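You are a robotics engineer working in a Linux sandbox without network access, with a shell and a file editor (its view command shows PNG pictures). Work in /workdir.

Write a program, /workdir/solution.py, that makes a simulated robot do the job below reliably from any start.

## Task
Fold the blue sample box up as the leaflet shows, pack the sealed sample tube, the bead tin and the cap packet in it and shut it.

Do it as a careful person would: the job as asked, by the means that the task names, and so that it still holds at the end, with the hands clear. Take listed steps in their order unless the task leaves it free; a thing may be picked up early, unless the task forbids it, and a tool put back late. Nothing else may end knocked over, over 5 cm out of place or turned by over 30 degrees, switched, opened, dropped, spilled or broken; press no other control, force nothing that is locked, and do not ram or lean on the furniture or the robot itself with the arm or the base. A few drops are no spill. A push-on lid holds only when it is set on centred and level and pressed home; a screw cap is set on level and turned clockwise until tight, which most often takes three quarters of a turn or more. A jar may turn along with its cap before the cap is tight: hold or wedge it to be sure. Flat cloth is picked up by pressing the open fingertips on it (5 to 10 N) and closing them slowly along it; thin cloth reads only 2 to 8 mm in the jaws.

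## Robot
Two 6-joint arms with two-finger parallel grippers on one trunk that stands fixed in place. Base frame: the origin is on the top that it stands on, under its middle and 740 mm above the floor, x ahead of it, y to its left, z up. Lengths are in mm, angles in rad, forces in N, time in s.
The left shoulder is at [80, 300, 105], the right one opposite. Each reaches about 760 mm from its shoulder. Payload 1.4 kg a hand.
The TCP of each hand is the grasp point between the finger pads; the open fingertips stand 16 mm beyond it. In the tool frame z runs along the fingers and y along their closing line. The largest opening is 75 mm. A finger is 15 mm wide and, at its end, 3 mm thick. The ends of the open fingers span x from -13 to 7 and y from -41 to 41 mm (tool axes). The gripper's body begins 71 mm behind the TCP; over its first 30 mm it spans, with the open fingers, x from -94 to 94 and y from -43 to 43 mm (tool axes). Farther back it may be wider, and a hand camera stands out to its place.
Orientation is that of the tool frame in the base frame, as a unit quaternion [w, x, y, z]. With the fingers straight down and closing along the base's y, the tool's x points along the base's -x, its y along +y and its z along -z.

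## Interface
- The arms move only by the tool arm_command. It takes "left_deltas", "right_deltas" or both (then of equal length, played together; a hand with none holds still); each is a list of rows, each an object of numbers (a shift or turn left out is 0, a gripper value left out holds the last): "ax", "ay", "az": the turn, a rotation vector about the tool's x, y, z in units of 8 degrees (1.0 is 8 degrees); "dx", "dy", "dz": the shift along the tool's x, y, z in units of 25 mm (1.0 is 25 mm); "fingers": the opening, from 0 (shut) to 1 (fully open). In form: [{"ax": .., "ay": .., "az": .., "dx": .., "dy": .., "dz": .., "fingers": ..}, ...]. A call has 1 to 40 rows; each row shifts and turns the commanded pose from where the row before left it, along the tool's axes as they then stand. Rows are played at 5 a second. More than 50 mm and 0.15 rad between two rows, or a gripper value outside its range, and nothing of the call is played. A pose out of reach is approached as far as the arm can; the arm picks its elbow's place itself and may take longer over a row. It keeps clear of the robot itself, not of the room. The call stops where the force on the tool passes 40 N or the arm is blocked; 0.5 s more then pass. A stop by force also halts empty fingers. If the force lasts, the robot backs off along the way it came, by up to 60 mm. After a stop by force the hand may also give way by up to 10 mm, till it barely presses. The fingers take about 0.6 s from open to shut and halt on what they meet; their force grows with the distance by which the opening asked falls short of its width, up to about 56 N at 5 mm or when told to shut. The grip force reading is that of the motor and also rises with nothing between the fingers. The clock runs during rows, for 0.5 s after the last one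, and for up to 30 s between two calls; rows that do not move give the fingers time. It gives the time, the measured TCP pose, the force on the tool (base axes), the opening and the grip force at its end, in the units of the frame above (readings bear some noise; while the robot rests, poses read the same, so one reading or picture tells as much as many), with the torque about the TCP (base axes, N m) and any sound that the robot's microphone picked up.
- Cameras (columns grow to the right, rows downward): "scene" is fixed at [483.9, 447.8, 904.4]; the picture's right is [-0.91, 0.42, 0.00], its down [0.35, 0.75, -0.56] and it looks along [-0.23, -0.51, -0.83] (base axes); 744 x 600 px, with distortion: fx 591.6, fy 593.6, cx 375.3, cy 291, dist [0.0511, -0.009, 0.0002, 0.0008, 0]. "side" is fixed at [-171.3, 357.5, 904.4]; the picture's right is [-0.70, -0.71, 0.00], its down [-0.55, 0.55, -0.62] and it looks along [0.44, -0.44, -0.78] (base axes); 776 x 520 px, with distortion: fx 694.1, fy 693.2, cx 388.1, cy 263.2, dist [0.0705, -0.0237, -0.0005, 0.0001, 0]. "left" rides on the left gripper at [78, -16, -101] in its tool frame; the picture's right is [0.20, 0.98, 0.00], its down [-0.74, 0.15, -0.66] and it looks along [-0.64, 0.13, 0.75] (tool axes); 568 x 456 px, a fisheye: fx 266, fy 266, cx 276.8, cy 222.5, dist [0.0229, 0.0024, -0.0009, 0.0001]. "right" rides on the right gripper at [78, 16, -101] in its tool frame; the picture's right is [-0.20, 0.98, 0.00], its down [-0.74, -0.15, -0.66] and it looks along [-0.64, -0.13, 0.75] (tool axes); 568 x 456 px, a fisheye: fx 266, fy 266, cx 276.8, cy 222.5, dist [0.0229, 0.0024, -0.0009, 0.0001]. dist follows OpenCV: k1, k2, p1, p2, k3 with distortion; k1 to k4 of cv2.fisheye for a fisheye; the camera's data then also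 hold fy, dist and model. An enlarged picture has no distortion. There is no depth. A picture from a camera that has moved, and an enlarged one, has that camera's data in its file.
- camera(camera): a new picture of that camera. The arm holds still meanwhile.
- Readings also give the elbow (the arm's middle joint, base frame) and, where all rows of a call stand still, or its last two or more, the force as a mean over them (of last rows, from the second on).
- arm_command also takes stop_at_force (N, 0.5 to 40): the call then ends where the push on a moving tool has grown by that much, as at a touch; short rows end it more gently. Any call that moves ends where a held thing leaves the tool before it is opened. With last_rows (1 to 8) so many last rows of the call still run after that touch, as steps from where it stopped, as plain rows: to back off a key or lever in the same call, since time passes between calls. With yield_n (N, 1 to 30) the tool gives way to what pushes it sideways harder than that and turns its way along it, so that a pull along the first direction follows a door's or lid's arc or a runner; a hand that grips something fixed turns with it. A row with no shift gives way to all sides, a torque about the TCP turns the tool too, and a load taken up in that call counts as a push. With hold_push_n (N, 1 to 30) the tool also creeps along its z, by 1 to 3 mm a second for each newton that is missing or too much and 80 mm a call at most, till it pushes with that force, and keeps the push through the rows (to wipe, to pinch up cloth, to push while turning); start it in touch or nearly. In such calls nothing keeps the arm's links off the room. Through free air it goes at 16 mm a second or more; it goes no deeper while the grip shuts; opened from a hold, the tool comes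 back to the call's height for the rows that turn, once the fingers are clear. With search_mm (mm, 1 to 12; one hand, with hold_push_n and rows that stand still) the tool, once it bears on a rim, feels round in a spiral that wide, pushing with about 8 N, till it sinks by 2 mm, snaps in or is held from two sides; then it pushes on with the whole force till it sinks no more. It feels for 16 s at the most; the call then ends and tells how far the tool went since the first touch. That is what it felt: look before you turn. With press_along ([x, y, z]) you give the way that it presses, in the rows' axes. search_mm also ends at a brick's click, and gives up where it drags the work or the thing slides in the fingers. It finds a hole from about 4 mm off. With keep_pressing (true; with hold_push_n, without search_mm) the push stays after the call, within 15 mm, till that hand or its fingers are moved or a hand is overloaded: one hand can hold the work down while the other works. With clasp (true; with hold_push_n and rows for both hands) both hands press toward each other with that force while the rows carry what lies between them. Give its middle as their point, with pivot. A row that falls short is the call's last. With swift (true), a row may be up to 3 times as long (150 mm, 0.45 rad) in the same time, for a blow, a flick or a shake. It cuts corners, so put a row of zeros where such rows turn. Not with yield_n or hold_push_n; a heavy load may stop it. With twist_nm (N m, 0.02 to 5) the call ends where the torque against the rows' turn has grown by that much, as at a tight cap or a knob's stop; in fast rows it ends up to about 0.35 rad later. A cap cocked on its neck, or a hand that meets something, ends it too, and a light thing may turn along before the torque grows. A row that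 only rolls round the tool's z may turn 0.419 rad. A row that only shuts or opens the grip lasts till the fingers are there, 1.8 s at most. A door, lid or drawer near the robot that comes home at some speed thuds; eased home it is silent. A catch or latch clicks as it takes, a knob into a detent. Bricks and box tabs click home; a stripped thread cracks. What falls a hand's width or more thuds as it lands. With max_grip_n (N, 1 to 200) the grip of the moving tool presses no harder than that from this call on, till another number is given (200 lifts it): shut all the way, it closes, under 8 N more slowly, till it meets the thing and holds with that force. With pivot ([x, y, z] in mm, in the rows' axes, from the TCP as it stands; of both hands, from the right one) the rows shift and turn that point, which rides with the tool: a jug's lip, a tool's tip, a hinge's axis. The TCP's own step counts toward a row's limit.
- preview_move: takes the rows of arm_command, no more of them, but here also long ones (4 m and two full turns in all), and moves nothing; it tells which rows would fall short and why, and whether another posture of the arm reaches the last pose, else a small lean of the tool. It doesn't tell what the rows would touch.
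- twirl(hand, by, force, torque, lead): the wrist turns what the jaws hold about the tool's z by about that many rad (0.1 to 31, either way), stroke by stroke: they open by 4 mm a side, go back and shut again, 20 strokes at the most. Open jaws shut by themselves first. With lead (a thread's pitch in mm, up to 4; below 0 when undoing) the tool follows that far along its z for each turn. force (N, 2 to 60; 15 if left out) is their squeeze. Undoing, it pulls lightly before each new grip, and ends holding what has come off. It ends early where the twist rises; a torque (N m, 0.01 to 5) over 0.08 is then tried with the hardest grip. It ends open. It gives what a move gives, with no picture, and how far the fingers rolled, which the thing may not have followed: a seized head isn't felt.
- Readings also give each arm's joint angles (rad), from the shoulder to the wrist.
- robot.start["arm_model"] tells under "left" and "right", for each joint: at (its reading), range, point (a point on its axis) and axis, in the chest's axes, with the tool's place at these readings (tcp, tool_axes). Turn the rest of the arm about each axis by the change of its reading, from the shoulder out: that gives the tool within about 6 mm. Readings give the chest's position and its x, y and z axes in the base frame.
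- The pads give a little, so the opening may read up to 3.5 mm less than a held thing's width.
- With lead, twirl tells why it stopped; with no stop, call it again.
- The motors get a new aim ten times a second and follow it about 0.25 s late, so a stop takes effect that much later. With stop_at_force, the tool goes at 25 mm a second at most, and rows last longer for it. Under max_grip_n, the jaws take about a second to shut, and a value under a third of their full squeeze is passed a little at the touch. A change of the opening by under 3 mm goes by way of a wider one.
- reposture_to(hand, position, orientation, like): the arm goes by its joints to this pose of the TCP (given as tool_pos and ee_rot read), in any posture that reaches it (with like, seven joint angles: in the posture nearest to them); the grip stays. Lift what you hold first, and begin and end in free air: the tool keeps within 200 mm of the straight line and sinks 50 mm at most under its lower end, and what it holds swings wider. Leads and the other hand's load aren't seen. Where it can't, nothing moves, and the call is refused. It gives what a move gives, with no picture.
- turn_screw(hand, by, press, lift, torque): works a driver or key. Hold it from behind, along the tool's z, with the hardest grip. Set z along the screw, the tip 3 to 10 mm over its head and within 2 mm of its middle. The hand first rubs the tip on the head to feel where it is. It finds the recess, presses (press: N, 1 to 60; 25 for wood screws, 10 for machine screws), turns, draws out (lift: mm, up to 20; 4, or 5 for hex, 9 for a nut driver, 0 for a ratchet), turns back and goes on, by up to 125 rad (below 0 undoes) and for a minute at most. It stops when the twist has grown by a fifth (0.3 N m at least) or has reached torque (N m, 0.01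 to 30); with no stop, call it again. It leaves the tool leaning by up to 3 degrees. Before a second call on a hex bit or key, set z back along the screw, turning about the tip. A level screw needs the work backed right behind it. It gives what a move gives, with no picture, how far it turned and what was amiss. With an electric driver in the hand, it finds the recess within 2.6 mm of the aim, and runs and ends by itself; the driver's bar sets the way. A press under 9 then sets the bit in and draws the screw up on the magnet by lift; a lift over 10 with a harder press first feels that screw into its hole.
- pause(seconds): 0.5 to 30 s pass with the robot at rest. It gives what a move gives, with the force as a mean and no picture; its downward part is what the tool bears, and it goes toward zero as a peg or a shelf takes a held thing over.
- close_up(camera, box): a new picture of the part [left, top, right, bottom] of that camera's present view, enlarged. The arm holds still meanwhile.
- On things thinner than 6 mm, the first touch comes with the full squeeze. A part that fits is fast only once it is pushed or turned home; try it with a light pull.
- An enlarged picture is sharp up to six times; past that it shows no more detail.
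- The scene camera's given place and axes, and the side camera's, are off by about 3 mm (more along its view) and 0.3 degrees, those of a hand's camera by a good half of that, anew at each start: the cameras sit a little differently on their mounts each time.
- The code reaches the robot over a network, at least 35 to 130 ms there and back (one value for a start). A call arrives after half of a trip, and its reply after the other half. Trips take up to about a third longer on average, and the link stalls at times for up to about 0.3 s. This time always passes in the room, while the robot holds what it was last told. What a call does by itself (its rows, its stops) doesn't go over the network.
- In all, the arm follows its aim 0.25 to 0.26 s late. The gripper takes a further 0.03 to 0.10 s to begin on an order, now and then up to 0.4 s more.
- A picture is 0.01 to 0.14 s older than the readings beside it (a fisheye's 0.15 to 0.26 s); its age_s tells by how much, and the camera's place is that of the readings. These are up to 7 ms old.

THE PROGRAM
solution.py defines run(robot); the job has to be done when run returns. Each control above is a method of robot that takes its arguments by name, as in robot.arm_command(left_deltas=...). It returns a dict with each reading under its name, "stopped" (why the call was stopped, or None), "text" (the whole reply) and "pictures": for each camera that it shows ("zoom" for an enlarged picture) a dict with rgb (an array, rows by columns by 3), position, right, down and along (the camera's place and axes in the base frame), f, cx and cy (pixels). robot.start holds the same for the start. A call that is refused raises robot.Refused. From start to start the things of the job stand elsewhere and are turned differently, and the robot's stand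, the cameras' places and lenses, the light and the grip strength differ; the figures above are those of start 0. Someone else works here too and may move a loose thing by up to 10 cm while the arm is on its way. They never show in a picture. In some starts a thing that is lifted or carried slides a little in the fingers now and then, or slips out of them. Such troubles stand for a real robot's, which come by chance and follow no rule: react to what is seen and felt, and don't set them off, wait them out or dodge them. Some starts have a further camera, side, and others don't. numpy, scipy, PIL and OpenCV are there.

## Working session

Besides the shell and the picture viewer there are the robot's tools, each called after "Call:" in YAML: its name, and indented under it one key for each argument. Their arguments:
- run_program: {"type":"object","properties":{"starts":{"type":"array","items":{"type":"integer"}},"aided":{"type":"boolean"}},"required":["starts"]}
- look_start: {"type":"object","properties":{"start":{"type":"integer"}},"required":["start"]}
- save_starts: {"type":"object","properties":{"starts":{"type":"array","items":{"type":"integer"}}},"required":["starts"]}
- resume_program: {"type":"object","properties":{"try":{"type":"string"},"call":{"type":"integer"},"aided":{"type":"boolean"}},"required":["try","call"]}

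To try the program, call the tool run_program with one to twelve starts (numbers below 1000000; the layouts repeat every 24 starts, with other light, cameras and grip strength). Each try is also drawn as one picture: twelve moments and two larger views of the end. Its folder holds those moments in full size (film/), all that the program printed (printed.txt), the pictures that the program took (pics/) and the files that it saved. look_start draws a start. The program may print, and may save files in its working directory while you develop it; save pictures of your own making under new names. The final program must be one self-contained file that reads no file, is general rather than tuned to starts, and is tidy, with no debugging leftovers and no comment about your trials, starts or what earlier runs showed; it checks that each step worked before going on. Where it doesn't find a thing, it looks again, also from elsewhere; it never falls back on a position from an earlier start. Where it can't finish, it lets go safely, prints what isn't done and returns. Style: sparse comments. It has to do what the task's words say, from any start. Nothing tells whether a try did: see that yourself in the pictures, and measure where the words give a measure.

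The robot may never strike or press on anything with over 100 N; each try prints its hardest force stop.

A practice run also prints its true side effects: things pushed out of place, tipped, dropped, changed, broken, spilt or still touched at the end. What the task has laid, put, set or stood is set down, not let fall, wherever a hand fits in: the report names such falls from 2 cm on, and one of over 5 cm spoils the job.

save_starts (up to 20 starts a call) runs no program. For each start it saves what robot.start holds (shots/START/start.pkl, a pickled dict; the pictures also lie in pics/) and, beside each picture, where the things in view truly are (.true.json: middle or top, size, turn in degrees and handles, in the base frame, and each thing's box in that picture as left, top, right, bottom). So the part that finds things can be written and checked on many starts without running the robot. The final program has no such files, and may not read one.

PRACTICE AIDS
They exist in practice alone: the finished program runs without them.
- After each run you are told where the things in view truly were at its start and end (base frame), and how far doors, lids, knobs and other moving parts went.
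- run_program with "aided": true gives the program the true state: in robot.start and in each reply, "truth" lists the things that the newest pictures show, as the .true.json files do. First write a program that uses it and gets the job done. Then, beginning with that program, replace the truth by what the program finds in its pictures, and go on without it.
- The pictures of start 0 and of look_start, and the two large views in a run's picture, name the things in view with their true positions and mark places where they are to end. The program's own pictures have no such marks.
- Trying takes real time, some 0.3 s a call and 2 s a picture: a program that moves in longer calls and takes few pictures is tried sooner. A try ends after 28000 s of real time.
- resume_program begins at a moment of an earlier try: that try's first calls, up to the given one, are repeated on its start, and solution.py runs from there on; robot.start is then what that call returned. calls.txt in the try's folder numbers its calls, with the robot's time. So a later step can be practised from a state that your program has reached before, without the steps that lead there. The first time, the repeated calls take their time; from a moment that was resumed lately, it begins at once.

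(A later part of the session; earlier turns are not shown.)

Call:
run_program:
  starts: [3,4,8,16,18,20,9,14]
  aided: true

```text
start 3: the program ran to its end; ended at 142 s after 91 calls; force stops 0; side effects: none; picture: runs/073_start3/film.png
truly, at the start (base frame, mm): blue sample box middle [65.0, 150.0, 2.0], turned -93.0 degrees; sealed sample tube middle [206.0, -123.0, 21.0], turned -94.0 degrees; blue sample box inside top [66.0, 150.0, 3.0], turned -93.0 degrees; bead tin middle [115.0, -75.0, 18.0], turned -94.0 degrees; cap packet middle [109.0, -158.0, 18.0], turned -90.0 degrees; box leaflet middle [510.0, 190.0, 133.0], turned -103.0 degrees; blue sample box left lid wing middle [249.0, 232.0, 2.0], turned to 0.0 degrees (shut 90.0, open 0.0); blue sample box lid flap middle [321.0, 135.0, 2.0], turned to 0.0 degrees (shut 90.0, open 0.0); blue sample box lid middle [241.0, 140.0, 2.0], turned to 0.0 degrees (shut 90.0, open 0.0); blue sample box left back ear middle [161.0, 248.0, 2.0], turned to 0.0 degrees (shut 90.0, open 0.0); short black tube middle [421.0, -580.0, 63.0], turned -90.0 degrees; short black tube middle [363.0, -580.0, 63.0], turned -90.0 degrees; short black tube middle [305.0, -580.0, 63.0], turned -90.0 degrees; blue sample box back wall middle [155.0, 145.0, 2.0], turned to -0.0 degrees (shut 90.0, open 0.0); blue sample box right lid wing middle [238.0, 47.0, 2.0], turned to 0.0 degrees (shut 90.0, open 0.0); sample board middle [157.0, -119.0, 7.0], turned -94.0 degrees
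truly, at the end (base frame, mm): blue sample box middle [141.0, 280.0, 2.0], turned -91.0 degrees; sealed sample tube middle [206.0, -123.0, 21.0], turned -94.0 degrees; blue sample box inside top [142.0, 280.0, 3.0], turned -91.0 degrees; bead tin middle [115.0, -75.0, 18.0], turned -94.0 degrees; cap packet middle [109.0, -158.0, 18.0], turned -90.0 degrees; blue sample box right side middle [139.0, 188.0, 20.0], turned to 61.0 degrees (shut 90.0, open 0.0); blue sample box back wall middle [232.0, 279.0, 2.0], turned to -0.0 degrees (shut 90.0, open 0.0); blue sample box front wall middle [50.0, 281.0, 2.0], turned to 0.1 degrees (shut 90.0, open 0.0); blue sample box right back ear middle [230.0, 187.0, 20.0], turned to 0.2 degrees (shut 90.0, open 0.0); blue sample box left side middle [142.0, 383.0, 2.0], turned to 0.5 degrees (shut 90.0, open 0.0); blue sample box right front ear middle [47.0, 190.0, 20.0], turned to 0.2 degrees (shut 90.0, open 0.0); blue sample box wall top middle [25.0, 282.0, 2.0], turned to 0.0 degrees (shut 90.0, open 0.0); blue sample box left back ear middle [232.0, 382.0, 2.0], turned to 0.4 degrees (shut 90.0, open 0.0); short black tube middle [305.0, -580.0, 63.0], turned -90.0 degrees; blue sample box left front ear middle [49.0, 384.0, 2.0], turned to 0.3 degrees (shut 90.0, open 0.0); blue sample box inner wall middle [1.0, 282.0, 2.0], turned to 0.0 degrees (shut 90.0, open 0.0)
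truly, parts that move: blue sample box left lid wing turns from 90 (shut) to 0 (open) degrees: 0 at the start, 0 to 0.5 on the way, 0.5 at the end; blue sample box lid flap turns from 90 (shut) to 0 (open) degrees: 0 at the start, 0 to 0.6 on the way, 0.4 at the end; blue sample box lid turns from 90 (shut) to 0 (open) degrees: 0 at the start, -0.3 to 0.1 on the way, -0 at the end; blue sample box left back ear turns from 90 (shut) to 0 (open) degrees: 0 at the start, 0 to 0.4 on the way, 0.4 at the end; blue sample box back wall turns from 90 (shut) to 0 (open) degrees: -0 at the start, -0.1 to 0.3 on the way, -0 at the end; blue sample box right lid wing turns from 90 (shut) to 0 (open) degrees: 0 at the start, 0 to 0.8 on the way, 0.7 at the end; blue sample box right back ear turns from 90 (shut) to 0 (open) degrees: 0 at the start, 0 to 0.2 on the way, 0.2 at the end; blue sample box right side turns from 90 (shut) to 0 (open) degrees: 0 at the start, 0 to 121.5 on the way, 61 at the end

start 4: the program ran to its end; ended at 779 s after 375 calls; force stops 5, the hardest at 45 N; side effects: sample box is still touched; sample box front is still touched; sample box roll is still touched; sample box inner is still touched; picture: runs/073_start4/film.png
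truly, at the start (base frame, mm): blue sample box middle [73.0, 145.0, 2.0], turned -89.0 degrees; sealed sample tube middle [211.0, -125.0, 21.0], turned -1.0 degrees; blue sample box inside top [74.0, 145.0, 3.0], turned -89.0 degrees; bead tin middle [168.0, -219.0, 18.0], turned -1.0 degrees; cap packet middle [252.0, -220.0, 18.0], turned 3.0 degrees; blue sample box left lid wing middle [250.0, 241.0, 2.0], turned to 0.0 degrees (shut 90.0, open 0.0); blue sample box lid flap middle [330.0, 150.0, 2.0], turned to 0.0 degrees (shut 90.0, open 0.0); blue sample box lid middle [249.0, 148.0, 2.0], turned to -0.0 degrees (shut 90.0, open 0.0); sample board middle [211.0, -175.0, 7.0], turned -1.0 degrees; box leaflet middle [535.0, 71.0, 133.0], turned -98.0 degrees; blue sample box left back ear middle [161.0, 249.0, 2.0], turned to 0.0 degrees (shut 90.0, open 0.0); yellow wiping cloth middle [342.0, 564.0, 16.0], its own corners [[252.0, 546.0, 12.0], [287.0, 472.0, 1.0], [385.0, 482.0, 2.0], [369.0, 664.0, 1.0]], 36% lying open; blue sample box back wall middle [164.0, 147.0, 2.0], turned to -0.0 degrees (shut 90.0, open 0.0); blue sample box right lid wing middle [254.0, 55.0, 2.0], turned to 0.0 degrees (shut 90.0, open 0.0); short black tube middle [413.0, -630.0, 63.0], turned -90.0 degrees; short black tube middle [355.0, -630.0, 63.0], turned -90.0 degrees
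truly, at the end (base frame, mm): blue sample box middle [307.0, 198.0, 2.0], turned -3.0 degrees; sealed sample tube middle [211.0, -125.0, 21.0], turned -1.0 degrees; blue sample box inside top [307.0, 200.0, 3.0], turned -3.0 degrees; bead tin middle [168.0, -219.0, 18.0], turned -1.0 degrees; cap packet middle [252.0, -220.0, 18.0], turned 3.0 degrees; blue sample box wall top middle [304.0, 128.0, 47.0], turned to 35.7 degrees (shut 90.0, open 0.0); blue sample box inner wall middle [304.0, 146.0, 37.0], turned to 97.8 degrees (shut 90.0, open 0.0); blue sample box front wall middle [303.0, 128.0, 23.0], turned to 86.2 degrees (shut 90.0, open 0.0); blue sample box back wall middle [311.0, 289.0, 2.0], turned to 0.1 degrees (shut 90.0, open 0.0); blue sample box right front ear middle [360.0, 129.0, 25.0], turned to 89.0 degrees (shut 90.0, open 0.0); blue sample box left back ear middle [251.0, 267.0, 25.0], turned to 88.3 degrees (shut 90.0, open 0.0); blue sample box right back ear middle [369.0, 262.0, 25.0], turned to 88.1 degrees (shut 90.0, open 0.0); blue sample box left front ear middle [248.0, 134.0, 25.0], turned to 89.0 degrees (shut 90.0, open 0.0); blue sample box left side middle [224.0, 202.0, 23.0], turned to 85.3 degrees (shut 90.0, open 0.0); blue sample box right side middle [390.0, 194.0, 23.0], turned to 85.2 degrees (shut 90.0, open 0.0); blue sample box lid middle [315.0, 374.0, 2.0], turned to -0.1 degrees (shut 90.0, open 0.0)
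truly, parts that move: blue sample box left lid wing turns from 90 (shut) to 0 (open) degrees: 0 at the start, 0 to 0.3 on the way, 0.2 at the end; blue sample box lid flap turns from 90 (shut) to 0 (open) degrees: 0 at the start, 0 to 0.5 on the way, 0.3 at the end; blue sample box lid turns from 90 (shut) to 0 (open) degrees: -0 at the start, -0.3 to 1.2 on the way, -0.1 at the end; blue sample box left back ear turns from 90 (shut) to 0 (open) degrees: 0 at the start, -16.7 to 155.4 on the way, 88.3 at the end; blue sample box back wall turns from 90 (shut) to 0 (open) degrees: -0 at the start, -0.3 to 0.3 on the way, 0.1 at the end; blue sample box right lid wing turns from 90 (shut) to 0 (open) degrees: 0 at the start, 0 to 0.4 on the way, 0.3 at the end; blue sample box right back ear turns from 90 (shut) to 0 (open) degrees: 0 at the start, -25.9 to 154.8 on the way, 88.1 at the end; blue sample box right side turns from 90 (shut) to 0 (open) degrees: 0 at the start, 0 to 147.7 on the way, 85.2 at the end

start 8: the program ran to its end; ended at 315 s after 165 calls; force stops 1, the hardest at 45 N; side effects: sample box front is still touched; picture: runs/073_start8/film.png
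truly, at the start (base frame, mm): blue sample box middle [228.0, -235.0, 2.0], turned 122.0 degrees; sealed sample tube middle [235.0, 33.0, 21.0], turned -150.0 degrees; blue sample box inside top [226.0, -236.0, 3.0], turned 122.0 degrees; bead tin middle [225.0, 135.0, 18.0], turned -150.0 degrees; cap packet middle [152.0, 94.0, 18.0], turned -146.0 degrees; blue sample box left front ear middle [361.0, -273.0, 2.0], turned to -0.0 degrees (shut 90.0, open 0.0); blue sample box left side middle [283.0, -322.0, 2.0], turned to 0.0 degrees (shut 90.0, open 0.0); blue sample box wall top middle [326.0, -173.0, 2.0], turned to -0.0 degrees (shut 90.0, open 0.0); blue sample box front wall middle [304.0, -187.0, 2.0], turned to -0.0 degrees (shut 90.0, open 0.0); blue sample box inner wall middle [346.0, -160.0, 2.0], turned to -0.0 degrees (shut 90.0, open 0.0); blue sample box left back ear middle [206.0, -370.0, 2.0], turned to 0.0 degrees (shut 90.0, open 0.0); blue sample box back wall middle [151.0, -283.0, 2.0], turned to -0.0 degrees (shut 90.0, open 0.0); blue sample box right front ear middle [251.0, -98.0, 2.0], turned to -0.0 degrees (shut 90.0, open 0.0); blue sample box right side middle [173.0, -148.0, 2.0], turned to 0.0 degrees (shut 90.0, open 0.0); sample board middle [211.0, 76.0, 7.0], turned -150.0 degrees; blue sample box left lid wing middle [126.0, -409.0, 2.0], turned to 0.0 degrees (shut 90.0, open 0.0)
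truly, at the end (base frame, mm): blue sample box middle [334.0, -203.0, 2.0], turned 180.0 degrees; sealed sample tube middle [235.0, 33.0, 21.0], turned -150.0 degrees; blue sample box inside top [334.0, -205.0, 3.0], turned 180.0 degrees; bead tin middle [225.0, 135.0, 18.0], turned -150.0 degrees; cap packet middle [152.0, 94.0, 18.0], turned -146.0 degrees; blue sample box wall top middle [334.0, -87.0, 1.0], turned to 1.4 degrees (shut 90.0, open 0.0); blue sample box front wall middle [334.0, -112.0, 1.0], turned to -0.2 degrees (shut 90.0, open 0.0); blue sample box inner wall middle [334.0, -63.0, 2.0], turned to -0.0 degrees (shut 90.0, open 0.0); blue sample box left back ear middle [421.0, -293.0, 22.0], turned to -6.0 degrees (shut 90.0, open 0.0); blue sample box left front ear middle [421.0, -111.0, 22.0], turned to -6.1 degrees (shut 90.0, open 0.0); blue sample box right front ear middle [239.0, -111.0, 21.0], turned to -17.3 degrees (shut 90.0, open 0.0); blue sample box left lid wing middle [427.0, -382.0, 2.0], turned to 0.3 degrees (shut 90.0, open 0.0); blue sample box back wall middle [334.0, -294.0, 2.0], turned to -0.0 degrees (shut 90.0, open 0.0); blue sample box lid middle [333.0, -379.0, 2.0], turned to 0.0 degrees (shut 90.0, open 0.0); blue sample box left side middle [418.0, -203.0, 23.0], turned to 82.1 degrees (shut 90.0, open 0.0); blue sample box right side middle [247.0, -203.0, 23.0], turned to 76.0 degrees (shut 90.0, open 0.0)
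truly, parts that move: blue sample box left front ear turns from 90 (shut) to 0 (open) degrees: -0 at the start, -21.4 to 0.9 on the way, -6.1 at the end; blue sample box left side turns from 90 (shut) to 0 (open) degrees: 0 at the start, 0 to 143.7 on the way, 82.1 at the end; blue sample box wall top turns from 90 (shut) to 0 (open) degrees: -0 at the start, -0 to 1.6 on the way, 1.4 at the end; blue sample box front wall turns from 90 (shut) to 0 (open) degrees: -0 at the start, -0.3 to 0.8 on the way, -0.2 at the end; blue sample box inner wall turns from 90 (shut) to 0 (open) degrees: -0 at the start, -0 to -0 on the way, -0 at the end; blue sample box left back ear turns from 90 (shut) to 0 (open) degrees: 0 at the start, -21.3 to 0.6 on the way, -6 at the end; blue sample box back wall turns from 90 (shut) to 0 (open) degrees: -0 at the start, -0.5 to 0.2 on the way, -0 at the end; blue sample box right front ear turns from 90 (shut) to 0 (open) degrees: -0 at the start, -45.1 to -0 on the way, -17.3 at the end

start 16: the program ran to its end; ended at 544 s after 273 calls; force stops 6, the hardest at 44 N; side effects: sample box is still touched; picture: runs/073_start16/film.png
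truly, at the start (base frame, mm): blue sample box middle [168.0, -97.0, 2.0], turned -178.0 degrees; sealed sample tube middle [272.0, 406.0, 21.0], turned 23.0 degrees; blue sample box inside top [168.0, -98.0, 3.0], turned -178.0 degrees; bead tin middle [270.0, 301.0, 18.0], turned 23.0 degrees; cap packet middle [348.0, 334.0, 18.0], turned 27.0 degrees; sample board middle [292.0, 359.0, 7.0], turned 23.0 degrees; blue sample box left lid wing middle [268.0, -272.0, 2.0], turned to 0.0 degrees (shut 90.0, open 0.0); blue sample box left back ear middle [274.0, -183.0, 2.0], turned to 0.0 degrees (shut 90.0, open 0.0); blue sample box lid middle [175.0, -273.0, 2.0], turned to 0.0 degrees (shut 90.0, open 0.0); blue sample box lid flap middle [178.0, -354.0, 2.0], turned to 0.0 degrees (shut 90.0, open 0.0); blue sample box left side middle [271.0, -92.0, 2.0], turned to 0.0 degrees (shut 90.0, open 0.0); blue sample box back wall middle [172.0, -187.0, 2.0], turned to -0.0 degrees (shut 90.0, open 0.0); green wiping cloth middle [242.0, -518.0, 19.0], its own corners [[267.0, -587.0, 1.0], [330.0, -507.0, 19.0], [292.0, -480.0, 19.0], [179.0, -600.0, 1.0]], 28% lying open; blue sample box right lid wing middle [82.0, -279.0, 2.0], turned to 0.0 degrees (shut 90.0, open 0.0); blue sample box left front ear middle [267.0, 0.0, 2.0], turned to -0.0 degrees (shut 90.0, open 0.0); blue sample box inner wall middle [162.0, 43.0, 2.0], turned to 0.0 degrees (shut 90.0, open 0.0)
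truly, at the end (base frame, mm): blue sample box middle [297.0, -130.0, 2.0], turned -173.0 degrees; sealed sample tube middle [272.0, 406.0, 21.0], turned 23.0 degrees; blue sample box inside top [297.0, -131.0, 3.0], turned -173.0 degrees; bead tin middle [270.0, 301.0, 18.0], turned 23.0 degrees; cap packet middle [348.0, 334.0, 18.0], turned 27.0 degrees; blue sample box inner wall middle [280.0, 9.0, 7.0], turned to 9.4 degrees (shut 90.0, open 0.0); blue sample box wall top middle [283.0, -15.0, 2.0], turned to 4.0 degrees (shut 90.0, open 0.0); blue sample box back wall middle [308.0, -220.0, 2.0], turned to 0.0 degrees (shut 90.0, open 0.0); blue sample box left back ear middle [372.0, -188.0, 30.0], turned to 87.3 degrees (shut 90.0, open 0.0); blue sample box front wall middle [286.0, -39.0, 2.0], turned to -0.0 degrees (shut 90.0, open 0.0); blue sample box right back ear middle [236.0, -203.0, 32.0], turned to 91.2 degrees (shut 90.0, open 0.0); blue sample box left side middle [386.0, -119.0, 22.0], turned to 68.2 degrees (shut 90.0, open 0.0); blue sample box right side middle [206.0, -141.0, 21.0], turned to 62.5 degrees (shut 90.0, open 0.0); blue sample box right front ear middle [222.0, -69.0, 33.0], turned to 81.6 degrees (shut 90.0, open 0.0); blue sample box left front ear middle [353.0, -52.0, 31.0], turned to 79.9 degrees (shut 90.0, open 0.0); blue sample box lid middle [319.0, -304.0, 2.0], turned to -0.0 degrees (shut 90.0, open 0.0)
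truly, parts that move: blue sample box left lid wing turns from 90 (shut) to 0 (open) degrees: 0 at the start, 0 to 0.2 on the way, 0.2 at the end; blue sample box left back ear turns from 90 (shut) to 0 (open) degrees: 0 at the start, -27.9 to 153 on the way, 87.3 at the end; blue sample box lid turns from 90 (shut) to 0 (open) degrees: 0 at the start, -0.2 to 1.1 on the way, -0 at the end; blue sample box lid flap turns from 90 (shut) to 0 (open) degrees: 0 at the start, 0 to 0 on the way, 0 at the end; blue sample box left side turns from 90 (shut) to 0 (open) degrees: 0 at the start, 0 to 146.7 on the way, 68.2 at the end; blue sample box back wall turns from 90 (shut) to 0 (open) degrees: -0 at the start, -1.4 to 0.3 on the way, 0 at the end; blue sample box right lid wing turns from 90 (shut) to 0 (open) degrees: 0 at the start, 0 to 0.4 on the way, 0.3 at the end; blue sample box left front ear turns from 90 (shut) to 0 (open) degrees: -0 at the start, -27.9 to 140.9 on the way, 79.9 at the end

start 18: the program ran to its end; ended at 1013 s after 515 calls; force stops 3, the hardest at 40 N; side effects: none; picture: runs/073_start18/film.png
truly, at the start (base frame, mm): blue sample box middle [168.0, -75.0, 2.0], turned 84.0 degrees; sealed sample tube middle [268.0, 271.0, 21.0], turned -23.0 degrees; blue sample box inside top [167.0, -75.0, 3.0], turned 84.0 degrees; bead tin middle [192.0, 201.0, 18.0], turned -23.0 degrees; cap packet middle [270.0, 168.0, 18.0], turned -19.0 degrees; sample board middle [249.0, 226.0, 7.0], turned -23.0 degrees; blue sample box left front ear middle [250.0, -187.0, 2.0], turned to -0.0 degrees (shut 90.0, open 0.0); blue sample box inner wall middle [308.0, -90.0, 2.0], turned to 0.0 degrees (shut 90.0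, open 0.0); blue sample box wall top middle [283.0, -87.0, 2.0], turned to -0.0 degrees (shut 90.0, open 0.0); blue sample box front wall middle [259.0, -85.0, 2.0], turned to -0.0 degrees (shut 90.0, open 0.0); green wiping cloth middle [242.0, -518.0, 19.0], its own corners [[267.0, -587.0, 1.0], [330.0, -507.0, 19.0], [292.0, -480.0, 19.0], [179.0, -600.0, 1.0]], 28% lying open; blue sample box left side middle [158.0, -178.0, 2.0], turned to 0.0 degrees (shut 90.0, open 0.0); blue sample box right front ear middle [271.0, 17.0, 2.0], turned to -0.0 degrees (shut 90.0, open 0.0); blue sample box right side middle [179.0, 27.0, 2.0], turned to 0.0 degrees (shut 90.0, open 0.0); blue sample box left back ear middle [68.0, -168.0, 2.0], turned to 0.0 degrees (shut 90.0, open 0.0); blue sample box back wall middle [78.0, -66.0, 2.0], turned to -0.0 degrees (shut 90.0, open 0.0)
truly, at the end (base frame, mm): blue sample box middle [309.0, -94.0, 2.0], turned 180.0 degrees; sealed sample tube middle [305.0, -126.0, 16.0], turned 179.0 degrees; blue sample box inside top [309.0, -96.0, 3.0], turned 180.0 degrees; bead tin middle [340.0, -70.0, 13.0], turned -24.0 degrees; cap packet middle [276.0, -74.0, 13.0], turned -90.0 degrees; green wiping cloth middle [242.0, -518.0, 19.0], its own corners [[267.0, -587.0, 1.0], [330.0, -507.0, 19.0], [292.0, -480.0, 19.0], [179.0, -600.0, 1.0]], 28% lying open; sample board middle [249.0, 225.0, 7.0], turned -23.0 degrees; blue sample box back wall middle [309.0, -164.0, 23.0], turned to 87.0 degrees (shut 90.0, open 0.0); blue sample box right back ear middle [252.0, -160.0, 23.0], turned to 89.3 degrees (shut 90.0, open 0.0); blue sample box left back ear middle [366.0, -160.0, 23.0], turned to 89.3 degrees (shut 90.0, open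 0.0); short black tube middle [111.0, 680.0, 63.0], turned 90.0 degrees; yellow wiping cloth middle [8.0, -514.0, 16.0], its own corners [[98.0, -496.0, 12.0], [63.0, -422.0, 1.0], [-35.0, -432.0, 2.0], [-19.0, -614.0, 1.0]], 36% lying open; blue sample box lid middle [309.0, -101.0, 46.0], turned to 92.1 degrees (shut 90.0, open 0.0); blue sample box right lid wing middle [232.0, -98.0, 30.0], turned to 89.5 degrees (shut 90.0, open 0.0); blue sample box left lid wing middle [387.0, -99.0, 30.0], turned to 88.1 degrees (shut 90.0, open 0.0); blue sample box right side middle [228.0, -93.0, 23.0], turned to 89.5 degrees (shut 90.0, open 0.0)
truly, parts that move: blue sample box left front ear turns from 90 (shut) to 0 (open) degrees: -0 at the start, -43.5 to 142.9 on the way, 89.5 at the end; blue sample box inner wall turns from 90 (shut) to 0 (open) degrees: 0 at the start, 0 to 102.1 on the way, 97.6 at the end; blue sample box wall top turns from 90 (shut) to 0 (open) degrees: -0 at the start, -0 to 104.8 on the way, 81.3 at the end; blue sample box front wall turns from 90 (shut) to 0 (open) degrees: -0 at the start, -1 to 95.3 on the way, 89.4 at the end; blue sample box left side turns from 90 (shut) to 0 (open) degrees: 0 at the start, 0 to 150.3 on the way, 89.4 at the end; blue sample box right front ear turns from 90 (shut) to 0 (open) degrees: -0 at the start, -25.8 to 147.8 on the way, 89.5 at the end; blue sample box right side turns from 90 (shut) to 0 (open) degrees: 0 at the start, 0 to 145.3 on the way, 89.5 at the end; blue sample box left back ear turns from 90 (shut) to 0 (open) degrees: 0 at the start, -62.1 to 157.5 on the way, 89.3 at the end

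start 20: the program ran to its end; ended at 415 s after 220 calls; force stops 2, the hardest at 47 N; side effects: sample box front is still touched; picture: runs/073_start20/film.png
truly, at the start (base frame, mm): blue sample box middle [228.0, -243.0, 2.0], turned -142.0 degrees; sealed sample tube middle [283.0, 31.0, 21.0], turned -111.0 degrees; blue sample box inside top [229.0, -244.0, 3.0], turned -142.0 degrees; bead tin middle [209.0, 104.0, 18.0], turned -111.0 degrees; cap packet middle [179.0, 26.0, 18.0], turned -107.0 degrees; blue sample box left lid wing middle [412.0, -326.0, 2.0], turned to 0.0 degrees (shut 90.0, open 0.0); blue sample box left back ear middle [365.0, -250.0, 2.0], turned to 0.0 degrees (shut 90.0, open 0.0); blue sample box lid middle [337.0, -382.0, 2.0], turned to 0.0 degrees (shut 90.0, open 0.0); blue sample box back wall middle [284.0, -314.0, 2.0], turned to -0.0 degrees (shut 90.0, open 0.0); blue sample box lid flap middle [387.0, -445.0, 2.0], turned to 0.0 degrees (shut 90.0, open 0.0); blue sample box left side middle [309.0, -179.0, 2.0], turned to 0.0 degrees (shut 90.0, open 0.0); blue sample box right lid wing middle [266.0, -441.0, 2.0], turned to 0.0 degrees (shut 90.0, open 0.0); blue sample box right back ear middle [203.0, -377.0, 2.0], turned to 0.0 degrees (shut 90.0, open 0.0); blue sample box left front ear middle [252.0, -106.0, 2.0], turned to -0.0 degrees (shut 90.0, open 0.0); blue sample box right side middle [147.0, -307.0, 2.0], turned to 0.0 degrees (shut 90.0, open 0.0); blue sample box front wall middle [172.0, -172.0, 2.0], turned to -0.0 degrees (shut 90.0, open 0.0)
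truly, at the end (base frame, mm): blue sample box middle [344.0, -239.0, 2.0], turned 165.0 degrees; sealed sample tube middle [283.0, 31.0, 21.0], turned -111.0 degrees; blue sample box inside top [344.0, -240.0, 3.0], turned 165.0 degrees; bead tin middle [209.0, 104.0, 18.0], turned -111.0 degrees; cap packet middle [179.0, 26.0, 18.0], turned -107.0 degrees; blue sample box wall top middle [375.0, -127.0, 1.0], turned to 1.4 degrees (shut 90.0, open 0.0); blue sample box front wall middle [368.0, -151.0, 1.0], turned to -0.2 degrees (shut 90.0, open 0.0); blue sample box inner wall middle [381.0, -103.0, 2.0], turned to 0.1 degrees (shut 90.0, open 0.0); blue sample box left back ear middle [404.0, -348.0, 23.0], turned to -10.7 degrees (shut 90.0, open 0.0); blue sample box left front ear middle [453.0, -173.0, 23.0], turned to -10.7 degrees (shut 90.0, open 0.0); blue sample box right front ear middle [284.0, -126.0, 22.0], turned to -2.6 degrees (shut 90.0, open 0.0); blue sample box left lid wing middle [386.0, -436.0, 2.0], turned to 0.1 degrees (shut 90.0, open 0.0); blue sample box back wall middle [320.0, -326.0, 2.0], turned to -0.0 degrees (shut 90.0, open 0.0); blue sample box lid middle [297.0, -409.0, 2.0], turned to 0.0 degrees (shut 90.0, open 0.0); blue sample box left side middle [424.0, -260.0, 23.0], turned to 86.9 degrees (shut 90.0, open 0.0); blue sample box right side middle [261.0, -216.0, 23.0], turned to 77.2 degrees (shut 90.0, open 0.0)
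truly, parts that move: blue sample box left lid wing turns from 90 (shut) to 0 (open) degrees: 0 at the start, 0 to 0.1 on the way, 0.1 at the end; blue sample box left back ear turns from 90 (shut) to 0 (open) degrees: 0 at the start, -27.9 to 0.3 on the way, -10.7 at the end; blue sample box lid turns from 90 (shut) to 0 (open) degrees: 0 at the start, -0.3 to 0.1 on the way, 0 at the end; blue sample box back wall turns from 90 (shut) to 0 (open) degrees: -0 at the start, -0.5 to 0.4 on the way, -0 at the end; blue sample box lid flap turns from 90 (shut) to 0 (open) degrees: 0 at the start, 0 to 0 on the way, 0 at the end; blue sample box left side turns from 90 (shut) to 0 (open) degrees: 0 at the start, 0 to 146.5 on the way, 86.9 at the end; blue sample box right lid wing turns from 90 (shut) to 0 (open) degrees: 0 at the start, 0 to 0.2 on the way, 0.2 at the end; blue sample box right back ear turns from 90 (shut) to 0 (open) degrees: 0 at the start, -16.9 to 164.5 on the way, 94.2 at the end

start 9: the program ran to its end; ended at 512 s after 243 calls; force stops 0; side effects: sample box front is still touched; picture: runs/073_start9/film.png
truly, at the start (base frame, mm): blue sample box middle [269.0, -196.0, 2.0], turned -176.0 degrees; sealed sample tube middle [282.0, 241.0, 21.0], turned -37.0 degrees; blue sample box inside top [269.0, -197.0, 3.0], turned -176.0 degrees; bead tin middle [191.0, 189.0, 18.0], turned -37.0 degrees; cap packet middle [258.0, 139.0, 18.0], turned -33.0 degrees; blue sample box left back ear middle [377.0, -279.0, 2.0], turned to 0.0 degrees (shut 90.0, open 0.0); blue sample box left lid wing middle [374.0, -368.0, 2.0], turned to 0.0 degrees (shut 90.0, open 0.0); blue sample box left side middle [372.0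, -189.0, 2.0], turned to 0.0 degrees (shut 90.0, open 0.0); blue sample box back wall middle [275.0, -286.0, 2.0], turned to -0.0 degrees (shut 90.0, open 0.0); blue sample box lid middle [281.0, -372.0, 2.0], turned to 0.0 degrees (shut 90.0, open 0.0); sample board middle [251.0, 200.0, 7.0], turned -37.0 degrees; blue sample box lid flap middle [286.0, -452.0, 2.0], turned to 0.0 degrees (shut 90.0, open 0.0); blue sample box left front ear middle [365.0, -96.0, 2.0], turned to -0.0 degrees (shut 90.0, open 0.0); blue sample box right lid wing middle [188.0, -380.0, 2.0], turned to 0.0 degrees (shut 90.0, open 0.0); blue sample box right back ear middle [172.0, -292.0, 2.0], turned to 0.0 degrees (shut 90.0, open 0.0); blue sample box front wall middle [263.0, -105.0, 2.0], turned to -0.0 degrees (shut 90.0, open 0.0)
truly, at the end (base frame, mm): blue sample box middle [328.0, -172.0, 2.0], turned 175.0 degrees; sealed sample tube middle [282.0, 241.0, 21.0], turned -37.0 degrees; blue sample box inside top [328.0, -173.0, 3.0], turned 175.0 degrees; bead tin middle [191.0, 189.0, 18.0], turned -37.0 degrees; cap packet middle [258.0, 139.0, 18.0], turned -33.0 degrees; blue sample box wall top middle [338.0, -56.0, 1.0], turned to 1.4 degrees (shut 90.0, open 0.0); blue sample box front wall middle [336.0, -81.0, 1.0], turned to 0.0 degrees (shut 90.0, open 0.0); blue sample box inner wall middle [340.0, -32.0, 2.0], turned to 0.2 degrees (shut 90.0, open 0.0); blue sample box back wall middle [320.0, -262.0, 2.0], turned to -0.4 degrees (shut 90.0, open 0.0); blue sample box left front ear middle [423.0, -87.0, 22.0], turned to -6.9 degrees (shut 90.0, open 0.0); blue sample box right back ear middle [222.0, -253.0, 15.0], turned to -4.8 degrees (shut 90.0,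 open 0.0); blue sample box right front ear middle [238.0, -71.0, 15.0], turned to -3.8 degrees (shut 90.0, open 0.0); blue sample box lid middle [313.0, -347.0, 2.0], turned to 0.1 degrees (shut 90.0, open 0.0); blue sample box left back ear middle [407.0, -269.0, 23.0], turned to -6.8 degrees (shut 90.0, open 0.0); blue sample box right lid wing middle [220.0, -342.0, 2.0], turned to 0.1 degrees (shut 90.0, open 0.0); blue sample box left side middle [412.0, -179.0, 23.0], turned to 81.5 degrees (shut 90.0, open 0.0)
truly, parts that move: blue sample box left back ear turns from 90 (shut) to 0 (open) degrees: 0 at the start, -22.4 to 0.2 on the way, -6.8 at the end; blue sample box left lid wing turns from 90 (shut) to 0 (open) degrees: 0 at the start, 0 to 0.2 on the way, 0.1 at the end; blue sample box left side turns from 90 (shut) to 0 (open) degrees: 0 at the start, 0 to 144.1 on the way, 81.5 at the end; blue sample box back wall turns from 90 (shut) to 0 (open) degrees: -0 at the start, -0.5 to 0.2 on the way, -0.4 at the end; blue sample box lid turns from 90 (shut) to 0 (open) degrees: 0 at the start, -0.2 to 0.1 on the way, 0.1 at the end; blue sample box lid flap turns from 90 (shut) to 0 (open) degrees: 0 at the start, 0 to 0 on the way, 0 at the end; blue sample box left front ear turns from 90 (shut) to 0 (open) degrees: -0 at the start, -22.4 to -0 on the way, -6.9 at the end; blue sample box right lid wing turns from 90 (shut) to 0 (open) degrees: 0 at the start, 0 to 0.1 on the way, 0.1 at the end

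start 14: the program ran to its end; ended at 643 s after 339 calls; force stops 6, the hardest at 43 N; side effects: sample box lid is still touched; picture: runs/073_start14/film.png
truly, at the start (base frame, mm): blue sample box middle [201.0, -184.0, 2.0], turned -2.0 degrees; sealed sample tube middle [368.0, 276.0, 21.0], turned -70.0 degrees; blue sample box inside top [201.0, -182.0, 3.0], turned -2.0 degrees; bead tin middle [263.0, 282.0, 18.0], turned -70.0 degrees; cap packet middle [292.0, 203.0, 18.0], turned -66.0 degrees; sample board middle [320.0, 258.0, 7.0], turned -70.0 degrees; blue sample box right front ear middle [300.0, -281.0, 2.0], turned to -0.0 degrees (shut 90.0, open 0.0); blue sample box right side middle [304.0, -188.0, 2.0], turned to 0.0 degrees (shut 90.0, open 0.0); blue sample box wall top middle [197.0, -299.0, 2.0], turned to -0.0 degrees (shut 90.0, open 0.0); blue sample box front wall middle [198.0, -274.0, 2.0], turned to -0.0 degrees (shut 90.0, open 0.0); blue sample box inner wall middle [196.0, -324.0, 2.0], turned to 0.0 degrees (shut 90.0, open 0.0); blue sample box right back ear middle [308.0, -98.0, 2.0], turned to 0.0 degrees (shut 90.0, open 0.0); blue sample box back wall middle [205.0, -93.0, 2.0], turned to -0.0 degrees (shut 90.0, open 0.0); green wiping cloth middle [292.0, -568.0, 19.0], its own corners [[317.0, -637.0, 1.0], [380.0, -557.0, 19.0], [342.0, -530.0, 19.0], [229.0, -650.0, 1.0]], 28% lying open; blue sample box lid flap middle [212.0, 73.0, 2.0], turned to 0.0 degrees (shut 90.0, open 0.0); blue sample box right lid wing middle [302.0, -9.0, 2.0], turned to 0.0 degrees (shut 90.0, open 0.0)
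truly, at the end (base frame, mm): blue sample box middle [315.0, -147.0, 2.0], turned -174.0 degrees; sealed sample tube middle [368.0, 276.0, 21.0], turned -70.0 degrees; blue sample box inside top [315.0, -149.0, 3.0], turned -174.0 degrees; bead tin middle [263.0, 282.0, 18.0], turned -70.0 degrees; cap packet middle [292.0, 203.0, 18.0], turned -66.0 degrees; blue sample box right lid wing middle [243.0, -335.0, 9.0], turned to 27.9 degrees (shut 90.0, open 0.0); blue sample box lid middle [334.0, -322.0, 2.0], turned to 0.1 degrees (shut 90.0, open 0.0); blue sample box lid flap middle [342.0, -403.0, 2.0], turned to 1.0 degrees (shut 90.0, open 0.0); blue sample box right back ear middle [264.0, -218.0, 24.0], turned to 90.4 degrees (shut 90.0, open 0.0); blue sample box back wall middle [324.0, -237.0, 2.0], turned to -0.2 degrees (shut 90.0, open 0.0); blue sample box left lid wing middle [412.0, -317.0, 17.0], turned to 83.1 degrees (shut 90.0, open 0.0); blue sample box left back ear middle [379.0, -206.0, 23.0], turned to 90.9 degrees (shut 90.0, open 0.0); blue sample box right side middle [233.0, -156.0, 23.0], turned to 88.6 degrees (shut 90.0, open 0.0); green wiping cloth middle [292.0, -568.0, 19.0], its own corners [[317.0, -637.0, 1.0], [380.0, -557.0, 19.0], [342.0, -530.0, 19.0], [229.0, -650.0, 1.0]], 28% lying open; sample board middle [320.0, 258.0, 7.0], turned -70.0 degrees; blue sample box left side middle [396.0, -138.0, 23.0], turned to 89.3 degrees (shut 90.0, open 0.0)
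truly, parts that move: blue sample box right front ear turns from 90 (shut) to 0 (open) degrees: -0 at the start, -19.3 to 140.6 on the way, 89.5 at the end; blue sample box right side turns from 90 (shut) to 0 (open) degrees: 0 at the start, 0 to 143 on the way, 88.6 at the end; blue sample box wall top turns from 90 (shut) to 0 (open) degrees: -0 at the start, -0 to 111.5 on the way, 81.2 at the end; blue sample box front wall turns from 90 (shut) to 0 (open) degrees: -0 at the start, -0.2 to 96.2 on the way, 89.4 at the end; blue sample box inner wall turns from 90 (shut) to 0 (open) degrees: 0 at the start, 0 to 100 on the way, 97.8 at the end; blue sample box right back ear turns from 90 (shut) to 0 (open) degrees: 0 at the start, -19.3 to 158.7 on the way, 90.4 at the end; blue sample box back wall turns from 90 (shut) to 0 (open) degrees: -0 at the start, -0.2 to 0.3 on the way, -0.2 at the end; blue sample box lid flap turns from 90 (shut) to 0 (open) degrees: 0 at the start, 0 to 1 on the way, 1 at the end
```

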